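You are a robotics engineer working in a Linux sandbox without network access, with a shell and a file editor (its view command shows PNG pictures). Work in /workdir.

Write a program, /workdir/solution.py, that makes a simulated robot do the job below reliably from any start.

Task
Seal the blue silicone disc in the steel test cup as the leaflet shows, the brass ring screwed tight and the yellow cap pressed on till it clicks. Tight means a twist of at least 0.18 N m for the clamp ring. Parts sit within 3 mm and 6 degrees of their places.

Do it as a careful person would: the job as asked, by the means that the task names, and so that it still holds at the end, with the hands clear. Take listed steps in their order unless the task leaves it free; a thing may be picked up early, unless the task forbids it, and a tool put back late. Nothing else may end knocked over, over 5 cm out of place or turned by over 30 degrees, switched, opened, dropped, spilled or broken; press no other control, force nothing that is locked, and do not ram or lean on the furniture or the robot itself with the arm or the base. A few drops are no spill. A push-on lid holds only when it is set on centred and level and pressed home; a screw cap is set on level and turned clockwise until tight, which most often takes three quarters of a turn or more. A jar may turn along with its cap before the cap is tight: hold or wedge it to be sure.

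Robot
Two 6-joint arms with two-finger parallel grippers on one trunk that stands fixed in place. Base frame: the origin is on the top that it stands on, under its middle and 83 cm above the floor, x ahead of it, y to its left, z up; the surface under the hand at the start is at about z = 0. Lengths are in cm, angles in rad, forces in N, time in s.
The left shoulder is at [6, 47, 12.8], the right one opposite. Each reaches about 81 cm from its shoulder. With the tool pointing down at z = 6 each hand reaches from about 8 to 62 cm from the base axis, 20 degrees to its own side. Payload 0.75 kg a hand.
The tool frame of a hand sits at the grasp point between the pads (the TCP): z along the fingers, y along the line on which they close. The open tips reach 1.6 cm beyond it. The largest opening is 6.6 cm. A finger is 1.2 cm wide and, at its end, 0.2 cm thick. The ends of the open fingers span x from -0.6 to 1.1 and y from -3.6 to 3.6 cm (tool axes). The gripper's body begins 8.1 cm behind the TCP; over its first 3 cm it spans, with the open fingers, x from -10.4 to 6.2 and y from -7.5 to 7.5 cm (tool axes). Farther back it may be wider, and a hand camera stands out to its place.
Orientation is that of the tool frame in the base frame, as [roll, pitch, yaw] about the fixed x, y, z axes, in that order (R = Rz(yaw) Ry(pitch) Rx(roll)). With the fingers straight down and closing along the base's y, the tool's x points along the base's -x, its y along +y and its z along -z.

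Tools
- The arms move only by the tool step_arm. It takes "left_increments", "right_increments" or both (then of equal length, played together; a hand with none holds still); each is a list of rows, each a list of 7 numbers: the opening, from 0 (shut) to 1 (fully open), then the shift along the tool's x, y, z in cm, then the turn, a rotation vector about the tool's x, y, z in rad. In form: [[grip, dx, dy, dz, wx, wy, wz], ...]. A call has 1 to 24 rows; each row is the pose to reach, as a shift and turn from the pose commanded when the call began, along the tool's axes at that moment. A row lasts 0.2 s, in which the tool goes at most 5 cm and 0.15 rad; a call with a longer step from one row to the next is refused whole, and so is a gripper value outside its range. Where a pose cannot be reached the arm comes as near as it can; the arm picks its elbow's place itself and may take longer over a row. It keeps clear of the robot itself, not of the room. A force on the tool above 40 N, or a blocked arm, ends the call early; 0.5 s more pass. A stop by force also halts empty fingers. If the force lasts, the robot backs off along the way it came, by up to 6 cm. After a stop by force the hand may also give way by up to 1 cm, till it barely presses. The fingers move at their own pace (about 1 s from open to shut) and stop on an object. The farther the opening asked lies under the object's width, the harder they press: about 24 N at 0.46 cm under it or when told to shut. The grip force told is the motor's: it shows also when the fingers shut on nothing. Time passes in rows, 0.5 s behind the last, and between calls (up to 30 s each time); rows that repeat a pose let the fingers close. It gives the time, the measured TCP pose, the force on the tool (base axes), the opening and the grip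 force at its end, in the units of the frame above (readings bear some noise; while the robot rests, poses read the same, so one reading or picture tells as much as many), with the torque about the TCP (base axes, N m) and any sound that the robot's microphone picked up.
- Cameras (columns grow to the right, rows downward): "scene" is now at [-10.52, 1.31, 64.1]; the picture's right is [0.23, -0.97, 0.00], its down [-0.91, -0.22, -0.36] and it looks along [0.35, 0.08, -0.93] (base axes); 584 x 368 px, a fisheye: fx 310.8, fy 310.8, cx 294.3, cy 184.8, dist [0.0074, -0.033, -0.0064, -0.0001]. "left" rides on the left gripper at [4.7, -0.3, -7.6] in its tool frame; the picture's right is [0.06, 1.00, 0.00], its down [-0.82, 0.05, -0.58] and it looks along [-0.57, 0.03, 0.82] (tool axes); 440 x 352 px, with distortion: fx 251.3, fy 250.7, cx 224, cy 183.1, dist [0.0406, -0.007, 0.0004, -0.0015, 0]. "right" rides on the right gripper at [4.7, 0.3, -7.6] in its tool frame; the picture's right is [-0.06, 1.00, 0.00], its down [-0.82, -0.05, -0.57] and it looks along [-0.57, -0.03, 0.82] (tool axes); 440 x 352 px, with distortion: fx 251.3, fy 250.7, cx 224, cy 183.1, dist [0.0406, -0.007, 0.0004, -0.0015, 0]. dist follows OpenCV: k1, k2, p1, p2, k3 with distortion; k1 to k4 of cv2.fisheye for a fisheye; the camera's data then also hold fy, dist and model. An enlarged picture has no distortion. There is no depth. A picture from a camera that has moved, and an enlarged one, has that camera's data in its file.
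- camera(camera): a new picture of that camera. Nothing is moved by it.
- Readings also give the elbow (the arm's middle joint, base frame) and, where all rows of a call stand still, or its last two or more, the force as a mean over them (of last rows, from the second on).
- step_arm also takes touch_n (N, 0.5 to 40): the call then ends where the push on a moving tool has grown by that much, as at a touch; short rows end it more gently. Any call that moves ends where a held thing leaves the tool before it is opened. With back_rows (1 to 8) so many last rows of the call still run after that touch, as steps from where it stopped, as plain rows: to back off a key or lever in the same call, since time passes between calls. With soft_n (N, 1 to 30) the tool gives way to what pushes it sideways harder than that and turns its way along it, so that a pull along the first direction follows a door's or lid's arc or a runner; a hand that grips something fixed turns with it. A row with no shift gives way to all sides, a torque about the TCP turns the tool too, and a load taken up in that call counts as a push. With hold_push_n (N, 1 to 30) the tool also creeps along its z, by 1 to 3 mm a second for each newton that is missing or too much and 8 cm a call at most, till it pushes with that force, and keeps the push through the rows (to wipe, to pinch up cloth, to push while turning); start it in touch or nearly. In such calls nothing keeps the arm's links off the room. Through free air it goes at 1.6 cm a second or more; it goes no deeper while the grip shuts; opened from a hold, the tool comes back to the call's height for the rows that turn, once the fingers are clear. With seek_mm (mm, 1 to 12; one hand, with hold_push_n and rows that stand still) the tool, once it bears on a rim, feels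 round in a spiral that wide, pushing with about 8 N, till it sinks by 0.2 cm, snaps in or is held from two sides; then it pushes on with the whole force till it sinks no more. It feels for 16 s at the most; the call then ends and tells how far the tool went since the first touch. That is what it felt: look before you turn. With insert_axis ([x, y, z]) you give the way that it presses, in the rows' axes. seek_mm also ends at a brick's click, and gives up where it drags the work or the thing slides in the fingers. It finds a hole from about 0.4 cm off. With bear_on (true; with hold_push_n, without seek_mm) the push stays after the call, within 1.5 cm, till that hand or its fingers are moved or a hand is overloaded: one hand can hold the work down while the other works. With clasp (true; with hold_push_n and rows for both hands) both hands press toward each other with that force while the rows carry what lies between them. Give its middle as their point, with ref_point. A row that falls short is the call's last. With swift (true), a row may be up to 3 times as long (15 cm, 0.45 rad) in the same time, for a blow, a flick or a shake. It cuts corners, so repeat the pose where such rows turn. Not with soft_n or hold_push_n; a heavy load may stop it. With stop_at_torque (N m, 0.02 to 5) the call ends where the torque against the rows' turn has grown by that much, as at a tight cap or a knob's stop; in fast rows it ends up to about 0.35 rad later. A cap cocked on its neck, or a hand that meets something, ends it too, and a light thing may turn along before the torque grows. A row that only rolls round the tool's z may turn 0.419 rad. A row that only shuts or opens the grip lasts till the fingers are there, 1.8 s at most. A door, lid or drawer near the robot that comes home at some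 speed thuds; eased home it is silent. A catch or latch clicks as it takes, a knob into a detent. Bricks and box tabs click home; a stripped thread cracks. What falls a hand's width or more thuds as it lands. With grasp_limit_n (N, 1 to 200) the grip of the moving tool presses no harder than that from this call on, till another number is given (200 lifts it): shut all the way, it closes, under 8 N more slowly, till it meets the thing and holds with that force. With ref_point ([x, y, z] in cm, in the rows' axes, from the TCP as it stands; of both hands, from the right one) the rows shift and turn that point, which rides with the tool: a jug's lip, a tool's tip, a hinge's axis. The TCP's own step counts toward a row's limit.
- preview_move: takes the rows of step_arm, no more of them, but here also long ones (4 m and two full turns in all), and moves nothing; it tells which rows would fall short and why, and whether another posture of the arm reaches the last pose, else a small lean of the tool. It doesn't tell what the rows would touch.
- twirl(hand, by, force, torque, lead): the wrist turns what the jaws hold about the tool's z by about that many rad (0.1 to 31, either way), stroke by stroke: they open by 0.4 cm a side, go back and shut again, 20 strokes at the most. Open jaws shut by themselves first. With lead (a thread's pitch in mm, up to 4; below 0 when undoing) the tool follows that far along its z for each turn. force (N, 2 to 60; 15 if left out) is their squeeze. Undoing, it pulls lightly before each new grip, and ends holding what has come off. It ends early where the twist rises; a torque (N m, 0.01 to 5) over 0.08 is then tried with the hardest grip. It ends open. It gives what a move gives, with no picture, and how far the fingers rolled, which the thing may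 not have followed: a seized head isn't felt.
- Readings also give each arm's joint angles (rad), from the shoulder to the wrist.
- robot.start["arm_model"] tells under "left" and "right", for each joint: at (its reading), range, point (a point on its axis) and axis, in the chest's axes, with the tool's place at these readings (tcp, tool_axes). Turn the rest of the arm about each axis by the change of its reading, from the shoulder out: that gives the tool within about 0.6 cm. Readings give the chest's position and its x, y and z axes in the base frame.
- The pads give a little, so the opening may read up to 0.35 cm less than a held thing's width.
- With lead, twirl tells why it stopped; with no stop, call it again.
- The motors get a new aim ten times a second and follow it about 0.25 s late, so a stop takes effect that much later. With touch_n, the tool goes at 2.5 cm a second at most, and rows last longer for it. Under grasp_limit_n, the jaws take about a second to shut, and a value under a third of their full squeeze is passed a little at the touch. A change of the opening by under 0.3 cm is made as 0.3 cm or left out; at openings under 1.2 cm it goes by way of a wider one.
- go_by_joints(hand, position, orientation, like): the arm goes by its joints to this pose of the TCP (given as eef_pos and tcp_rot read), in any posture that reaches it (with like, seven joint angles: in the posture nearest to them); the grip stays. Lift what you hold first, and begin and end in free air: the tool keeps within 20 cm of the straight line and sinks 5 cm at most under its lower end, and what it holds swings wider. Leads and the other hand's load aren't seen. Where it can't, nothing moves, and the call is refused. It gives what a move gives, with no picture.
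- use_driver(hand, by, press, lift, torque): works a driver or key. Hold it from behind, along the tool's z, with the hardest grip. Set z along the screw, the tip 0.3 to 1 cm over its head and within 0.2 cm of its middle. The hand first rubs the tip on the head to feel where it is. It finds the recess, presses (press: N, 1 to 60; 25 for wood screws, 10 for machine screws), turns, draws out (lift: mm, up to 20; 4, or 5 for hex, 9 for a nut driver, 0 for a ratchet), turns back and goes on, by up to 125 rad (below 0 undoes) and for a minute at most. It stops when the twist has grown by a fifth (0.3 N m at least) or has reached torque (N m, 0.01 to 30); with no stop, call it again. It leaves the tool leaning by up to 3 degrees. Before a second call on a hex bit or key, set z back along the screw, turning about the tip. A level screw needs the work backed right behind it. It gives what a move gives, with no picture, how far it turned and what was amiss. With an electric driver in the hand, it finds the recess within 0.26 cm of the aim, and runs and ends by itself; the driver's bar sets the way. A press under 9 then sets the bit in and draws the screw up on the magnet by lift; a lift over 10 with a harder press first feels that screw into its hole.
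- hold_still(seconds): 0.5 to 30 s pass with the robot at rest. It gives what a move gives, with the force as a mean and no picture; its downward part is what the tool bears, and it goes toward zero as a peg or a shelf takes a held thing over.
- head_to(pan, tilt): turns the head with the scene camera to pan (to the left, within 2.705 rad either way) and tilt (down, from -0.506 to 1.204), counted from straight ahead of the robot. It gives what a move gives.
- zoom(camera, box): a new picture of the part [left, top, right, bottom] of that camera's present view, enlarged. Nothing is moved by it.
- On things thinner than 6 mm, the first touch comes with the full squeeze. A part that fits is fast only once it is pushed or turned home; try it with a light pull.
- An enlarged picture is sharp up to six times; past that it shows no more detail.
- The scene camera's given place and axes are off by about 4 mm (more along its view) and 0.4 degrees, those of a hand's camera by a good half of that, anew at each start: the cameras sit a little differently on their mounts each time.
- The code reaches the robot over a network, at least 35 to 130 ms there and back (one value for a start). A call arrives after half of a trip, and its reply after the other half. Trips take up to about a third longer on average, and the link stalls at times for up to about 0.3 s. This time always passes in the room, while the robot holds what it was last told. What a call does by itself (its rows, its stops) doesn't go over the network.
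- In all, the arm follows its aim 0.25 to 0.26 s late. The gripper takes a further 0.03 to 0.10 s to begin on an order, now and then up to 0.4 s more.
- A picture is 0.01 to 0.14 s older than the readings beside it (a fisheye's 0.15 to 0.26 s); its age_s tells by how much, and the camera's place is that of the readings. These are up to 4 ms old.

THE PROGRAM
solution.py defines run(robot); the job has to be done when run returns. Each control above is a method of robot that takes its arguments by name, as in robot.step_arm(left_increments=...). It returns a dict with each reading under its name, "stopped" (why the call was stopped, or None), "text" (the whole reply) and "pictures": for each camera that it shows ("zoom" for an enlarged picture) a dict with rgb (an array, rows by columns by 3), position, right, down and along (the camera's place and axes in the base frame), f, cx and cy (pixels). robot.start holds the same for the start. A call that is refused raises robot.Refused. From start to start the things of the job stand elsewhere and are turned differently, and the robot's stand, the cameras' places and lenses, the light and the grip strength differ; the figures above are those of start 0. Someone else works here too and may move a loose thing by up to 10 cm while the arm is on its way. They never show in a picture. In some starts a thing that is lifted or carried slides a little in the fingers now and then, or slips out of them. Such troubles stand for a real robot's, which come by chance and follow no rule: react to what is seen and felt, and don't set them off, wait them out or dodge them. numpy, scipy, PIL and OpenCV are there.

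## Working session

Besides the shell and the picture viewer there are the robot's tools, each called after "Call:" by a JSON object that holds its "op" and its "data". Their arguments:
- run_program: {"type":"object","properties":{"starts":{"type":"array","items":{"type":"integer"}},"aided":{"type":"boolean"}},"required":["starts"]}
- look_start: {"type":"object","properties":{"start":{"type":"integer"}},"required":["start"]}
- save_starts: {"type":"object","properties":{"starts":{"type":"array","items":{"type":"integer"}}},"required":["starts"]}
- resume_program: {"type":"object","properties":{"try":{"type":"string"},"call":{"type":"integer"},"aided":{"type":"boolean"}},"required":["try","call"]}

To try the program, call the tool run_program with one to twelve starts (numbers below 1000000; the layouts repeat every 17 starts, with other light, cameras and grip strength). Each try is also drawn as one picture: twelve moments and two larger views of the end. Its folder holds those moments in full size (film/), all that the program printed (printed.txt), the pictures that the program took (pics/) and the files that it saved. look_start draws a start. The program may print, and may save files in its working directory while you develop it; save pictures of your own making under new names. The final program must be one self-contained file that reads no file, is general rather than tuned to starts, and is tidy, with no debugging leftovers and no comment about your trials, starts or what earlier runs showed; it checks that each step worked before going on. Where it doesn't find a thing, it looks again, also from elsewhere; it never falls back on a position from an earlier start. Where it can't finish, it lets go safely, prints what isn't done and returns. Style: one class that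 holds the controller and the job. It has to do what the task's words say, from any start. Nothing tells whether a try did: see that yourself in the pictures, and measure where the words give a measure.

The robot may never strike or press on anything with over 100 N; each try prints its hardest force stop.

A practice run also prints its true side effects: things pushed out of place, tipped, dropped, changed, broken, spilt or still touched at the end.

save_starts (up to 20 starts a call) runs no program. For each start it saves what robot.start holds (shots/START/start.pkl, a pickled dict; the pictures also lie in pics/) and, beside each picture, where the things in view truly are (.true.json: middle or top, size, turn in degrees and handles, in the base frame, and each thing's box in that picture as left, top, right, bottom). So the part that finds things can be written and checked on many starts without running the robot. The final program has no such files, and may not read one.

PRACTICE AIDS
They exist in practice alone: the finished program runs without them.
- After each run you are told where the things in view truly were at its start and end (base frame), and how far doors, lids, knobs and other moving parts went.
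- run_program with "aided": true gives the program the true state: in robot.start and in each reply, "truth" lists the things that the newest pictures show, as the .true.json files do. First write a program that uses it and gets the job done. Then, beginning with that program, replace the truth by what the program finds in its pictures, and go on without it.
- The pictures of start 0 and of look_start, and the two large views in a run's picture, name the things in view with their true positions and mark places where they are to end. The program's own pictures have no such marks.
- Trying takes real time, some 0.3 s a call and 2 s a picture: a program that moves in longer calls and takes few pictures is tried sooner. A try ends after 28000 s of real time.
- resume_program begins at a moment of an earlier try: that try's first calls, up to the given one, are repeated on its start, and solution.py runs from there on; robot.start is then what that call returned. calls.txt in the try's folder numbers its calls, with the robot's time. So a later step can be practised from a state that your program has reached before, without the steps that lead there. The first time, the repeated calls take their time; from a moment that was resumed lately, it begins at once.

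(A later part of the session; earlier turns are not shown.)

```bash
cd /workdir && cat src/40_job.py
```

```text
    # --------------------------------------------------------------- the job

    def set_cup(self):
        """Find the cup, and move it if it stands where the hands can't both work on it."""
        cup = self.find_seat()
        if cup[0] > TRUNK_ROOM and np.hypot(cup[0] - SHOULDER[0], abs(cup[1]) + SHOULDER[1]) < self.reach:
            return
        if self.held:
            self.put_back()
            self.survey(0)
        spot = self.free_spot(cup)
        self.use("left" if cup[1] > 0 else "right")
        try:
            self.visit_seat()
            self.pick(self.seat_model()[0], self.seat)
            spot += self.offset[self.hand]
            self.travel(spot + (self.tip()[2] - self.seat[2] + 2.5) * UP)
            self.see_held()
            rot = self.upright()
            self.go(spot - rot @ (self.held.centre - TIP) - 0.3 * UP, rot, pace=0.6)
        except RuntimeError:
            if self.held:
                self.put_back()
            raise
        finally:
            self.cup, self.seat, self.tiles = None, None, []
        self.let_go(1.2)
        self.find_seat()

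    def fetch(self, name):
        place = self.find_part(name)
        self.use("left" if place[1] > 0 else "right")
        if self.seat is None:
            self.visit_seat()
        self.spent.append(place)
        self.misled.append(place)
        self.trail += list(np.linspace(place, self.cup, 8))
        self.pick(name, place + self.offset[self.hand])
        self.misled = []
        self.lifted = True

    def put_back(self):
        """Set what the fingers hold down where it was taken from."""
        tip, rot = self.held.home
        self.travel(tip + 1.5 * UP, rot)
        self.go(tip, rot, pace=0.5)
        self.let_go(1.1)

    def inspect(self, name):
        """Look at the cup: the fit of this part in or on it, and whether it lies square in its place."""
        height = FITTED[len(self.stack)] + PARTS["cup"].height - self.seat_model()[2]
        self.grip[self.hand] = 1.0
        self.travel(self.seat + (2.2 + max(height, 0.0)) * UP)
        if name in ("clamp ring", "cap"):
            part = self.see(name, self.seat + (height + 0.3) * UP, UP, (0.5, 0.3, 0.08))[1]
            part.seated = part.found and part.normal[2] > np.cos(0.06) and part.centre[2] < self.seat[2] + height + 0.9
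            return part
        view, _ = self.see_seat(self.seat, (0.3, 0.1, 0.01), OUTSIDE)
        place, whole = self.seat + height * UP, view.free
        rim = self.colour(view, SimpleNamespace(centre=self.seat, normal=UP), 2.31)
        brightest = 0.55 * rim.value if name == "gasket" else np.inf
        if height < 0:
            self.hide_all_but_mouth(view, self.seat)
        part = self.identify(view, name, place, UP, (0.08, 0.12, 0.08), HOLE if name == "gasket" else None)
        miss = part.centre - place
        part.found &= self.colour(view, part, 1.85).value < brightest
        part.seated = (part.found and (part.quality > 0.62 or name == "capsule")
                       and np.hypot(*miss[:2]) < 0.3 and abs(miss[2]) < 0.35 and part.normal[2] > np.cos(0.1))
        if part.seated or part.found and part.quality > 0.75:
            return part
        view.free = whole
        part = self.identify(view, name, self.seat + 0.2 * UP, UP, (0.6, 0.4, 0.2))
        part.found &= part.quality > 0.6 and self.colour(view, part, 1.85).value < brightest
        part.seated = False
        return part

    def coax(self, name, fit):
        """Push a part that has lodged in the cup's mouth down, and one that lies on the rim to the middle."""
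        aside = (fit.centre - self.seat)[:2]
        way, inside = aside - fit.normal[:2], np.hypot(*aside) < 0.45
        rot = turn(-np.arctan(way[0] / way[1]) * UP) @ DOWN
        self.grip[self.hand] = (PARTS[name].width - 0.9) / STROKE if inside else 1.0
        self.go(self.seat + 1.5 * UP, rot)
        goal = self.seat + (1.0 if inside else 0.15) * UP
        self.go(goal, rot, pace=0.5)
        self.settle(goal, 0.06, 0.08)
        if inside:
            self.go(self.seat + max(FITTED[len(self.stack)], -0.4) * UP, rot, pace=0.3)
            self.press(self.hand, 0.0, rows=2)
        else:
            self.jaws(PARTS[name].width, 3.0, rows=6)
            self.jaws(STROKE, rows=2)
        self.go(self.seat + 1.5 * UP, rot, pace=1.0)

    def lower_capsule(self):
        """Let the capsule go inside its bore. Open fingers may jam in the cup's mouth, so they leave it drawn in."""
        width = self.held.width
        self.align(-0.7, 0.06)
        self.go(self.tip() - 0.75 * UP, pace=0.3)
        for _ in range(4):
            self.jaws(width + 0.3, rows=3)
            if self.jaws(width - 0.5, 3.0, rows=4) < width - 0.25:
                break
            self.go(self.tip() + 0.3 * UP, pace=0.3)
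        self.held = None
        self.go(np.r_[self.tip()[:2], self.seat[2] + 1.0], pace=0.6)

    def drop_in(self, name):
        """Put a part into the cup; the flat ones fill its mouth, so they are let go just over it."""
        if self.held and name == "capsule":
            self.lower_capsule()
        elif self.held and name == "gasket":
            self.align(0.3, 0.05, 0.12)
            self.let_go()
        elif self.held:
            self.align(0.15, 0.045)
            self.let_go()
        fit = self.inspect(name)
        if fit.found and not fit.seated:
            self.tries -= 2
            self.coax(name, fit)
            fit = self.inspect(name)
        if not fit.seated:
            raise RuntimeError(f"the {name} doesn't lie in its place")

    def take_ring(self, centre):
        """Wind the wrist back over the clamp ring and take it by its collar; returns its fit."""
        self.go(centre + 0.2 * UP, pace=0.6)
        self.roll(self.hand, -2.9)
        fit = self.see("clamp ring", centre, UP, (0.3, 0.15, 0.02))[1]
        if not fit.found:
            raise RuntimeError("the clamp ring is not on the cup")
        rot = self.tool(self.hand)[1]
        rot = tilt_to(-rot[:, 2]).T @ rot
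        goal = fit.centre + rot @ [0.45, 0.0, 0.6]
        self.go(goal, rot, pace=0.5)
        self.settle(goal, 0.1, 0.15)
        self.jaws(0.0)
        return fit

    def leave_ring(self):
        """Let go of the clamp ring; returns where its top is."""
        self.press(self.hand, 0.0, rows=2)
        self.jaws(5.8)
        self.held = None
        place, rot = self.tool(self.hand)
        self.go(self.tip() + 1.0 * UP, pace=0.6)
        return place + rot[:, 2] * (TIP[2] - 0.8)

    def measure_twist(self, running):
        """Bear down so that the table holds the cup, turn on a little and read the twist beyond the running one."""
        twists = []
        for force in (17.0, 22.0, 24.0):
            self.press(self.hand, force)
            self.roll(self.hand, min(self.joints(self.hand)[5] + 0.14, 3.04), 0.05)
            twists.append(self.state[self.hand + "_wrist_torque"][2] - running)
            if len(twists) > 1 and max(twists) > TIGHT + 0.1:
                break
        return max(twists)

    def screw_on(self, name):
        if self.held:
            self.align(0.4, 0.07)
            self.set_down(0.85)
        fit = self.inspect(name)
        if not fit.seated:
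            raise RuntimeError("the clamp ring doesn't sit level on the cup")
        self.grip[self.hand] = 5.8 / STROKE
        self.take_ring(fit.centre)
        running, twists = [], []
        for _ in range(12):
            self.press(self.hand, 12.0)
            reply = self.roll(self.hand, 2.6, 0.25, stop_at_torque=0.12)
            twist = self.feel("wrist_torque")[2]
            if not reply["stopped"] and twist < min(running, default=0.15) + 0.1:
                running.append(twist)
            else:
                twists.append(self.measure_twist(min(running, default=0.15)))
                if max(twists) > TIGHT + 0.06 / len(twists):
                    break
            self.take_ring(self.leave_ring())
        else:
            self.leave_ring()
            raise RuntimeError("the clamp ring doesn't come tight")
        top = self.leave_ring()
        self.go(top + 2.2 * UP, pace=1.0)
        self.go(top + 2.2 * UP, DOWN)
        fit = self.see(name, top, UP, (0.3, 0.15, 0.015))[1]
        if not fit.found or fit.normal[2] < np.cos(0.06) or fit.centre[2] - self.seat[2] > FITTED[5] + 0.35:
            raise RuntimeError("the clamp ring is not level and down on the cup")
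        self.seat, self.cup = fit.centre, fit.centre - self.offset[self.hand]

    def press_on(self, name):
        if self.held:
            self.align(0.3, 0.08)
            self.heard = ""
            self.set_down(0.7)
        fit = self.inspect(name)
        if not fit.seated:
            raise RuntimeError("the cap doesn't sit level on the ring")
        self.jaws(1.5)
        self.go(fit.centre + 0.4 * UP, DOWN, pace=0.8)
        self.settle(fit.centre + 0.4 * UP, 0.1, 0.15)
        self.go(fit.centre - 0.1 * UP, DOWN, pace=0.3)
        for force in (8.0, 13.0, 18.0, 22.0, 25.0, 28.0, 31.0):
            if self.clicked() or self.press(self.hand, force)["stopped"]:
                break
        self.press(self.hand, 0.0, rows=2)
        self.go(fit.centre + 1.0 * UP, pace=0.8)
        if not self.inspect(name).seated or not self.clicked():
            raise RuntimeError("the cap doesn't click home")

    def clicked(self):
        return "snap" in self.heard or "click" in self.heard

    def try_part(self, name):
        """Find out where the cup and the part are, and go on from there till the part is fitted."""
        if self.held:
            self.see_held()
        if self.cup is None:
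            self.set_cup()
        if self.lifted and self.seat is None:
            self.visit_seat()
        if not self.held and not (self.lifted and self.inspect(name).found):
            self.fetch(name)
        {"clamp ring": self.screw_on, "cap": self.press_on}.get(name, self.drop_in)(name)

    def fit_part(self, name):
        self.lifted, self.tries = False, 12
        while True:
            try:
                self.try_part(name)
                self.stack.append(name)
                return
            except RuntimeError:
                self.tries -= 1
                if self.tries <= 0:
                    raise
                self.tiles = []
                if self.held is None:
                    self.jaws(STROKE)

    def run(self):
        try:
            for name in ORDER:
                self.fit_part(name)
        except (RuntimeError, self.robot.Refused) as reason:
            print(f"Not fitted: {', '.join(ORDER[len(self.stack):])} ({reason}).")
        try:
            if self.held:
                self.put_back()
            for hand in HANDS:
                self.park(hand)
        except (RuntimeError, self.robot.Refused) as reason:
            print(f"The hands are not parked ({reason}).")
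```

```bash
cd /workdir && cat src/10_motion.py src/30_skills.py
```

```text
    # ------------------------------------------------------------ kinematics

    def call(self, name, **arguments):
        reply = getattr(self.robot, name)(**arguments)
        if "left_eef_pos" in reply:
            self.state = reply
        self.heard += str(reply.get("heard") or "")
        return reply

    def pose(self, hand):
        """The tool's place and axes as the motors tell them."""
        return (np.array(self.state[hand + "_eef_pos"], float),
                Rotation.from_euler("xyz", self.state[hand + "_tcp_rot"]).as_matrix())

    def forward(self, hand, q):
        """Tool place, tool axes and Jacobian at these joint angles."""
        model = self.model[hand]
        rot, shift, axes, points = np.eye(3), self.chest.copy(), [], []
        for angle, j in zip(q, JOINTS):
            axis, point = unit(np.array(model["axis"][j])), np.array(model["point"][j])
            axes.append(rot @ axis)
            points.append(rot @ point + shift)
            step = cv2.Rodrigues(axis * (angle - model["at"][j]))[0]
            shift, rot = rot @ (point - step @ point) + shift, rot @ step
        place = rot @ model["tcp"] + shift
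        jacobian = np.vstack([np.cross(axes, place - np.array(points)).T, np.array(axes).T])
        return place, rot @ np.array(model["tool_axes"]).T, jacobian

    def inverse(self, hand, place, rot, q):
        """Joint angles near q for a tool pose, or None where it is out of reach."""
        limits = np.array(self.model[hand]["range"])[JOINTS]
        q = np.array(q, float)
        for _ in range(40):
            at, axes, jacobian = self.forward(hand, q)
            change = np.linalg.lstsq(jacobian, np.r_[place - at, turn_of(rot @ axes.T)], rcond=None)[0]
            size = np.abs(change).max()
            if size < 1e-5:
                return q
            q = np.clip(q + change * min(1.0, 0.3 / size), limits[:, 0], limits[:, 1])
        return None

    def joints(self, hand):
        """Joint angles, refined by the tool's pose since both readings are rounded."""
        q = np.array(self.state[hand + "_joint angles"])[JOINTS]
        place, rot = self.pose(hand)
        at, axes, jacobian = self.forward(hand, q)
        weight = np.array([200.0] * 3 + [1500.0] * 3)
        miss = np.r_[place - at, turn_of(rot @ axes.T)] * weight
        system = np.vstack([jacobian * weight[:, None], 1500.0 * np.eye(6)])
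        return q + np.linalg.lstsq(system, np.r_[miss, np.zeros(6)], rcond=None)[0]

    # ---------------------------------------------------------------- motion

    def send(self, hand, poses, grips=None, **options):
        """Command a list of tool poses, one to a row."""
        grips = [self.grip[hand]] * len(poses) if grips is None else grips
        for first in range(0, len(poses), 24):
            place, rot = self.aim[hand]
            part = list(zip(poses[first:first + 24], grips[first:first + 24]))
            rows = [[float(v) for v in (grip, *(rot.T @ (p - place)), *turn_of(rot.T @ r))]
                    for (p, r), grip in part]
            reply = self.call("step_arm", **{hand + "_increments": rows}, **options)
            self.aim[hand], self.grip[hand] = part[-1]
            if reply["stopped"]:
                self.aim[hand] = self.pose(hand)
                self.band_cov[hand][:, 0, 0] += 2e-4
                break
        return reply

    def path(self, hand, place, rot, pace):
        """Joint angles along the straight way to a pose, easing in and out."""
        q = self.joints(hand)
        start, axes = self.forward(hand, q)[:2]
        swing = turn_of(rot @ axes.T)
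        count = int(np.ceil(1.5 * max(np.linalg.norm(place - start) / pace, np.linalg.norm(swing) / 0.12, 0.1)))
        angles = [q]
        for share in np.arange(1, count + 1) / count:
            share = share * share * (3 - 2 * share)
            q = self.inverse(hand, start + share * (place - start), turn(share * swing) @ axes, q)
            if q is None:
                return None
            angles.append(q)
        return np.array(angles)

    def follow(self, hand, angles, least=6e-4, **options):
        """Drive the joints along a path, leading each by its dead band, then relax them."""
        middle, width = self.band[hand].T
        idle = self.inverse(hand, *self.aim[hand], angles[0])
        idle = angles[0] - middle if idle is None else idle
        sense, aims = np.zeros(6), []
        reached = angles[0].copy()
        for q in angles[1:]:
            moving = np.abs(q - reached) > least
            sense = np.where(moving, np.sign(q - reached), sense)
            reached = np.where(moving, q, reached)
            aims.append(np.where(sense, q - middle + sense * width, idle))
        rest = np.where(sense, angles[-1] - middle, idle)
        poses = [self.forward(hand, q)[:2] for q in aims + [aims[-1]] * 2 + [rest]]
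        reply = self.send(hand, self.thin(self.aim[hand], poses), **options)
        if not reply["stopped"]:
            self.learn(hand, self.joints(hand) - aims[-1], sense, np.abs(angles[-1] - angles[0]).max())
        return reply

    @staticmethod
    def thin(start, poses):
        """Split steps that are too long for one row."""
        result = []
        for place, rot in poses:
            swing = turn_of(rot @ start[1].T)
            count = int(max(np.linalg.norm(place - start[0]) / 4.8, np.linalg.norm(swing) / 0.145)) + 1
            result += [(start[0] + (place - start[0]) * k / count, turn(swing * k / count) @ start[1])
                       for k in range(1, count + 1)]
            start = place, rot
        return result

    def learn(self, hand, lag, sense, travel):
        """Kalman update of each joint's dead band from how far it trailed its command."""
        for j in range(6):
            cov = self.band_cov[hand][j]
            cov += np.diag([(0.02 * travel) ** 2 + 3e-7, (0.005 * travel) ** 2 + 1e-7])
            if sense[j]:
                row = np.array([1.0, -sense[j]])
                gain = cov @ row / (row @ cov @ row + 2e-6)
                self.band[hand][j] += gain * (lag[j] - row @ self.band[hand][j])
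                cov -= np.outer(gain, row @ cov)
        self.band[hand][:, 0] = np.clip(self.band[hand][:, 0], -0.04, 0.04)
        self.band[hand][:, 1] = np.clip(self.band[hand][:, 1], 0.3 * FRICTION, 2.5 * FRICTION)

    def move(self, hand, place, rot, pace=3.0, **options):
        angles = self.path(hand, np.asarray(place, float), rot, pace)
        if angles is None and abs(self.joints(hand)[5]) > 1.0:
            self.roll(hand, -0.5 * np.sign(self.joints(hand)[5]))
            angles = self.path(hand, np.asarray(place, float), rot, pace)
        if angles is None:
            self.reach -= 1.5
            self.cup = self.seat = None
            raise RuntimeError(f"the {hand} hand can't reach {np.round(place)}")
        stopped = self.follow(hand, angles, **options)["stopped"]
        if stopped:
            raise RuntimeError(stopped)

    def nudge(self, hand, shift, wrist=False):
        """A small shift of the fingertips by the first three joints, or a finer, level one by the wrist."""
        q = self.joints(hand)
        _, rot, jacobian = self.forward(hand, q)
        rates = jacobian[:3] + np.cross(jacobian[3:].T, rot @ TIP).T
        change = np.zeros(6)
        if wrist:
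            change[3:5] = np.linalg.solve(rates[:2, 3:5], shift[:2])
        else:
            change[:3] = np.linalg.solve(rates[:, :3], shift)
        return self.follow(hand, np.array([q, q + change]), least=1e-3)

    def roll(self, hand, angle, step=0.4, **options):
        """Turn the last joint alone, to this angle."""
        place, rot = self.aim[hand]
        swing = angle - self.inverse(hand, place, rot, self.joints(hand))[5]
        count = int(abs(swing) / step) + 1
        return self.send(hand, [(place, rot @ turn(UP * swing * k / count)) for k in range(1, count + 1)], **options)

    def press(self, hand, force, rows=4, **options):
        """Bear straight down with about this force, by loading the joints from where they stand."""
        q = self.joints(hand)
        start = self.inverse(hand, *self.aim[hand], q)
        goal = q - self.band[hand][:, 0]
        goal[:3] -= self.forward(hand, q)[2][2, :3] * force / STIFFNESS
        poses = [self.forward(hand, start + (goal - start) * k / rows)[:2] for k in range(1, rows + 1)]
        return self.send(hand, self.thin(self.aim[hand], poses), **options)

    # ---------------------------------------------------------------- skills

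    def tip(self):
        place, rot = self.tool(self.hand)
        return place + rot @ TIP

    def go(self, tip, rot=None, pace=3.0):
        """Take the working hand's fingertips to a place, with the tool's true axes as given."""
        if rot is None:
            rot = self.tool(self.hand)[1]
        self.move(self.hand, tip - rot @ TIP, self.lean[self.hand].T @ rot, pace)

    def rise(self):
        """Go straight up till the fingers and their load clear everything; returns that height."""
        high = self.offset[self.hand][2] + self.seat_model()[2] + 2.0
        if self.held:
            part = PARTS[self.held.name]
            high += max(part.height - part.depth, 0.0)
        if self.tip()[2] < high - 0.6:
            self.go(np.r_[self.tip()[:2], high], pace=1.5)
        return high

    def travel(self, tip, rot=DOWN):
        high = self.rise()
        self.go(np.r_[tip[:2], max(high, tip[2])], rot, pace=2.2 if self.held else 3.5)
        if tip[2] < high - 0.3:
            self.go(tip, rot, pace=1.5)

    def carry(self, tip, rot):
        """Bring the part over the cup, keeping it low till it is beside it."""
        away = (self.tip() - self.seat)[:2]
        if np.hypot(*away) > 10.0:
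            part = PARTS[self.held.name]
            low = self.offset[self.hand][2] + CARRY_HEIGHT + max(part.height - part.depth, 0.0)
            self.go(np.r_[self.tip()[:2], low], pace=1.5)
            self.go(np.r_[self.seat[:2] + 7.5 * unit(away), low], rot, pace=2.5)
        if self.tip()[2] < tip[2] - 0.5:
            self.go(np.r_[self.tip()[:2], tip[2]], pace=1.5)
        self.go(tip, rot, pace=2.2)

    def park(self, hand):
        """Take a hand out of the scene camera's way; one that holds a part stays low."""
        place = np.array([22.0, 35.0 * HANDS[hand], 25.0])
        if hand == self.hand and self.held:
            self.travel(np.r_[self.held.home[0][:2], self.rise()], self.upright())
        elif np.linalg.norm(self.pose(hand)[0] - place) > 3.0:
            if hand == self.hand:
                self.rise()
            self.move(hand, place, DOWN, 4.0)

    def settle(self, tip, sideways, upward, tries=8):
        """Nudge the fingertips till the readings put them at a place; returns False where they meet a top first."""
        band = self.band[self.hand].copy()
        for _ in range(tries):
            miss = tip - self.tip()
            aside = np.hypot(*miss[:2])
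            if aside < sideways and abs(miss[2]) < upward:
                break
            self.nudge(self.hand, miss, wrist=aside < 0.3 and abs(miss[2]) < upward)
            if self.state[self.hand + "_force"][2] > 6.0:
                self.band[self.hand] = band
                self.press(self.hand, 0.0, rows=2)
                return False
        return True

    def jaws(self, opening, force=200.0, rows=1):
        grips = [float(np.clip(opening / STROKE, 0, 1))] * rows
        return self.send(self.hand, [self.aim[self.hand]] * rows, grips, grasp_limit_n=force)[self.hand + "_opening"]

    def feel(self, reading, count=3):
        """The mean of a reading of the working hand while it stands still."""
        return np.mean([self.send(self.hand, [self.aim[self.hand]])[f"{self.hand}_{reading}"]
                        for _ in range(count)], axis=0)

    def use(self, hand):
        """Make this the working hand, with the other one out of its way."""
        if hand != self.hand:
            self.park(self.hand)
            self.hand, self.seat = hand, None

    def visit_seat(self):
        """Find the cup with the working hand, and level that hand by it if it is empty."""
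        guess = self.find_seat()
        centre = guess + self.offset[self.hand]
        if self.held:
            self.travel(centre + [0.5, 2.5 * HANDS[self.hand], 4.5], self.upright())
            self.see_seat(centre, (0.7, 0.3, 0.008))
            return
        self.grip[self.hand] = 1.0
        rot = self.grasp_axes(guess, UP)
        spreads, clear_views = (0.9, 0.5, 0.05), 0
        for above in (4.5, 2.5, 3.0, 2.5):
            self.travel(centre + above * UP, rot)
            view, fit = self.see_seat(centre, spreads)
            self.level(self.hand, view, fit)
            centre = fit.centre
            clear_views = clear_views + 1 if fit.quality > 0.72 else 0
            if clear_views == 2:
                break
            spreads = (0.3, 0.2, 0.015) if clear_views else (0.5, 0.3, 0.05)
        self.seat, self.offset[self.hand] = centre, centre - guess

    def grasp_axes(self, centre, normal):
        """The tool's axes for taking a part: square to it, closing level, clear of the cup and the robot."""
        shoulder = np.array(SHOULDER) * [1, HANDS[self.hand]] - centre[:2]

        def cost(rot):
            body = centre + np.array([[6.8, 0, 0], [-9.8, 0, 0], [0, 7.5, 0], [0, -7.5, 0]]) @ rot.T
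            crowding = np.maximum(6.5 - np.hypot(*body.T[:2]), 0).max()
            width = 3.0 * np.arccos(np.clip(rot[:2, 0] @ unit(shoulder), -1, 1))
            crowding += 2.0 * max(14.5 + width - np.hypot(*shoulder), 0)
            if self.seat is not None and np.hypot(*(self.seat - centre)[:2]) > 3.0:
                fingers = centre + np.outer([-5.0, -3.0, 3.0, 5.0], rot[:, 1])
                crowding += np.maximum(5.5 - np.hypot(*(fingers - self.seat).T[:2]), 0).max()
            crowding += 8.0 * sum(abs(rot[:, 1] @ way) ** 6 for way in self.barred)
            return crowding + 10.0 * abs(rot[2, 1]) + 0.5 * np.arccos(np.clip(rot[1, 1], -1, 1))

        return min((tilt_to(normal) @ turn(np.radians(yaw) * UP) @ DOWN for yaw in range(-90, 91, 10)), key=cost)

    def approach(self, name, guess, hover):
        """Hover over a part till the hand is square to it; returns its fit and the tool's axes for taking it."""
        self.grip[self.hand] = min((PARTS[name].width + 1.2) / STROKE, 1.0)
        rot = self.grasp_axes(guess, UP)
        (self.travel if hover > 3.0 else self.go)(guess + hover * UP, rot)
        tilt = 0.1 if name in ("clamp ring", "cap") else 0.015
        fit = self.search(name, guess, UP, (0.7, 0.5, tilt), (UP, (1.2, 0.8, 0.18)))[1]
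        leaning = tilt > 0.05 or fit.normal[2] < np.cos(0.06)
        for above in (1.6, 0.8, 0.8) if leaning else (0.8, 0.8):
            if not fit.found:
                break
            normal = fit.normal if fit.normal[2] < np.cos(0.06) else UP
            rot = self.grasp_axes(fit.centre, normal)
            self.go(fit.centre + above * normal, rot, pace=1.5)
            spreads = (0.25, 0.15, 0.03 if leaning else 0.015)
            fit = self.search(name, fit.centre, fit.normal, spreads, (UP, (0.4, 0.3, 0.18)))[1]
            if above < 1.0 and fit.normal @ normal > np.cos(0.08):
                break
        if not fit.found:
            raise RuntimeError(f"the {name} is not where it was seen")
        return fit, rot

    def straddle(self, name, fit, rot):
        """Bring the open fingers round a part, by what the hand's camera sees; returns whether they got down."""
        offset = rot[:, 2] * PARTS[name].depth
        allowed = np.array([0.15, 0.08, 0.08]) * (1.0 if PARTS[name].height < 1.0 else 1.5)
        self.go(fit.centre + offset, rot, pace=0.7)
        for _ in range(4):
            if not self.settle(fit.centre + offset, allowed[1], 0.75 * allowed[2]):
                return False
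            seen = self.see(name, fit.centre, -rot[:, 2], (0.15, 0.1, 0.015))[1]
            if not seen.found:
                raise RuntimeError(f"the {name} is not between the fingers")
            fit.centre, fit.normal = seen.centre, seen.normal
            if (np.abs(rot.T @ (fit.centre + offset - self.tip())) < allowed).all():
                break
        return True

    def pinch(self, part):
        """Close on a soft part with a feather grip; returns whether it is light yet sure.

        The jaws move in whole millimetres from where they rest. Opened from a squeeze and closed by as much
        again, they press in only as far as their pads had given, which is about a seventh of that squeeze.
        """
        reached, opening = part.width, part.width - 0.1
        for attempt in range(12):
            self.jaws(max(reached, opening) + 0.4)
            reached = self.jaws(opening, rows=2)
            force = self.state[self.hand + "_finger_force"]
            if force < 1.4 * part.force and 0.4 * part.force < self.feel("finger_force") < part.force:
                return True
            chatters = force > 18.0
            opening = reached + (0.1 * (-1) ** attempt if chatters else -0.1 * (force < part.force))
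        return False

    def take_raised(self, name, fit, rot):
        """Close on a part that the fingertips can reach down beside; returns the width that is held, if any."""
        part = PARTS[name]
        for _ in range(3):
            if not self.straddle(name, fit, rot):
                if part.height < 0.5 or (self.tip() - fit.centre) @ rot[:, 2] < 0.35 * part.depth:
                    return None
            if name != "gasket":
                self.jaws(0.0, part.force, rows=8)
                return part.width
            if self.pinch(part):
                return part.width
            self.jaws(part.width + 1.1, rows=2)
            rot = rot @ turn(0.13 * UP)
        raise RuntimeError("the gasket can't be held lightly enough")

    def take_flat(self, name, fit, rot, side):
        """Close on a thin part that lies on a bare top, a gasket by its wall; returns the width held, if any."""
        width, aside = (0.5, 1.85 * side) if name == "gasket" else (PARTS[name].width, 0.0)
        self.go(fit.centre + rot @ [0.0, aside, -1.0], rot, pace=0.7)
        self.jaws(width + 1.1)
        self.go(fit.centre + rot @ [0.0, aside, -0.3], rot, pace=0.5)
        if not self.settle(fit.centre + rot @ [0.0, aside, -0.3], 0.1, 0.1):
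            return None
        self.go(fit.centre + rot @ [0.0, aside, PARTS[name].height + 0.2], rot, pace=0.3)
        self.jaws(0.0, 8.0, rows=8)
        return width

    def lift(self, name, fit, width):
        """Lift what the fingers have closed on a little; returns whether it stays in them."""
        part = PARTS[name]
        place, rot = self.tool(self.hand)
        before = rot.T @ (fit.centre - place) * [1, width < part.width, 1]
        self.held = SimpleNamespace(name=name, centre=before, normal=rot.T @ fit.normal, width=width,
                                    home=(self.tip(), rot))
        self.go(self.tip() - 0.5 * rot[:, 2], rot, pace=0.5)
        try:
            self.see_held((0.1, 0.2, 0.03))
        except RuntimeError:
            self.jaws(width + 1.1, rows=2)
            return False
        slid = self.held.centre[2] - before[2]
        if slid < 0.5 * part.depth and self.feel("finger_force") > 0.25:
            return True
        if part.height > 0.5:
            self.go(self.tip() + max(0.5 - slid, 0.0) * rot[:, 2], rot, pace=0.5)
        self.let_go(1.1)
        return False

    def pick(self, name, guess):
        """Take a part, from another side where something is in the way of a finger."""
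        part, self.barred = PARTS[name], []
        for attempt in range(5):
            fit, rot = self.approach(name, guess, 4.0 if attempt == 0 else 2.5)
            flat = part.height < 0.5 and fit.centre[2] - self.offset[self.hand][2] < part.lies - 0.55
            width = None if flat else self.take_raised(name, fit, rot)
            if not width and part.height < 0.5:
                width = self.take_flat(name, fit, rot, (-1) ** attempt)
            if not width:
                self.barred.append(rot[:, 1])
            elif self.lift(name, fit, width):
                self.barred = []
                return
            guess = fit.centre
            self.go(self.tip() - 1.5 * rot[:, 2], rot, pace=1.0)
        raise RuntimeError(f"the {name} doesn't stay in the fingers")

    def upright(self):
        """The tool's axes that hold the part level."""
        normal = DOWN @ self.held.normal
        return DOWN if normal[2] > np.cos(0.045) else tilt_to(normal).T @ DOWN

    def align(self, gap, allowed, upward=0.09):
        """Hold the part over its seat, with its underside, or else the fingertips, this far above it."""
        part = PARTS[self.held.name]
        rot = self.upright()

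        def goal(gap):
            top = rot @ (self.held.centre - TIP)
            return self.seat + np.r_[-top[:2], gap if part.height < 1 else gap + part.height - top[2]]

        covering = self.held.name in ("clamp ring", "cap")
        self.carry(goal(2.2) + [0.6, 0.0, 0.0] if covering else goal(1.3), rot)
        self.see_seat(self.seat, (0.45, 0.15, 0.008))
        rot = self.upright()
        self.go(goal(gap + 0.4), rot, pace=0.8)
        for attempt in range(8):
            self.settle(goal(gap), 0.8 * allowed, upward)
            self.see_seat(self.seat, (0.15, 0.06, 0.008), least=-1.0 if covering else 0.25)
            miss = goal(gap) - self.tip()
            place, axes = self.tool(self.hand)
            miss[:2] = (self.seat - place - axes @ self.held.centre)[:2]
            if np.hypot(*miss[:2]) < allowed * (1 + 0.15 * attempt) and abs(miss[2]) < upward + 0.01 * (2 + attempt):
                return
            rot = axes
        raise RuntimeError(f"the {self.held.name} can't be centred")

    def set_down(self, way):
        """Lower the part by this much, bear on it lightly and let it go."""
        self.go(self.tip() - way * UP, pace=0.4)
        self.press(self.hand, 3.0)
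        self.press(self.hand, 0.0, rows=2)
        self.let_go(1.2)

    def let_go(self, margin=0.7):
        self.jaws(self.held.width + margin, rows=3)
        self.held = None
```

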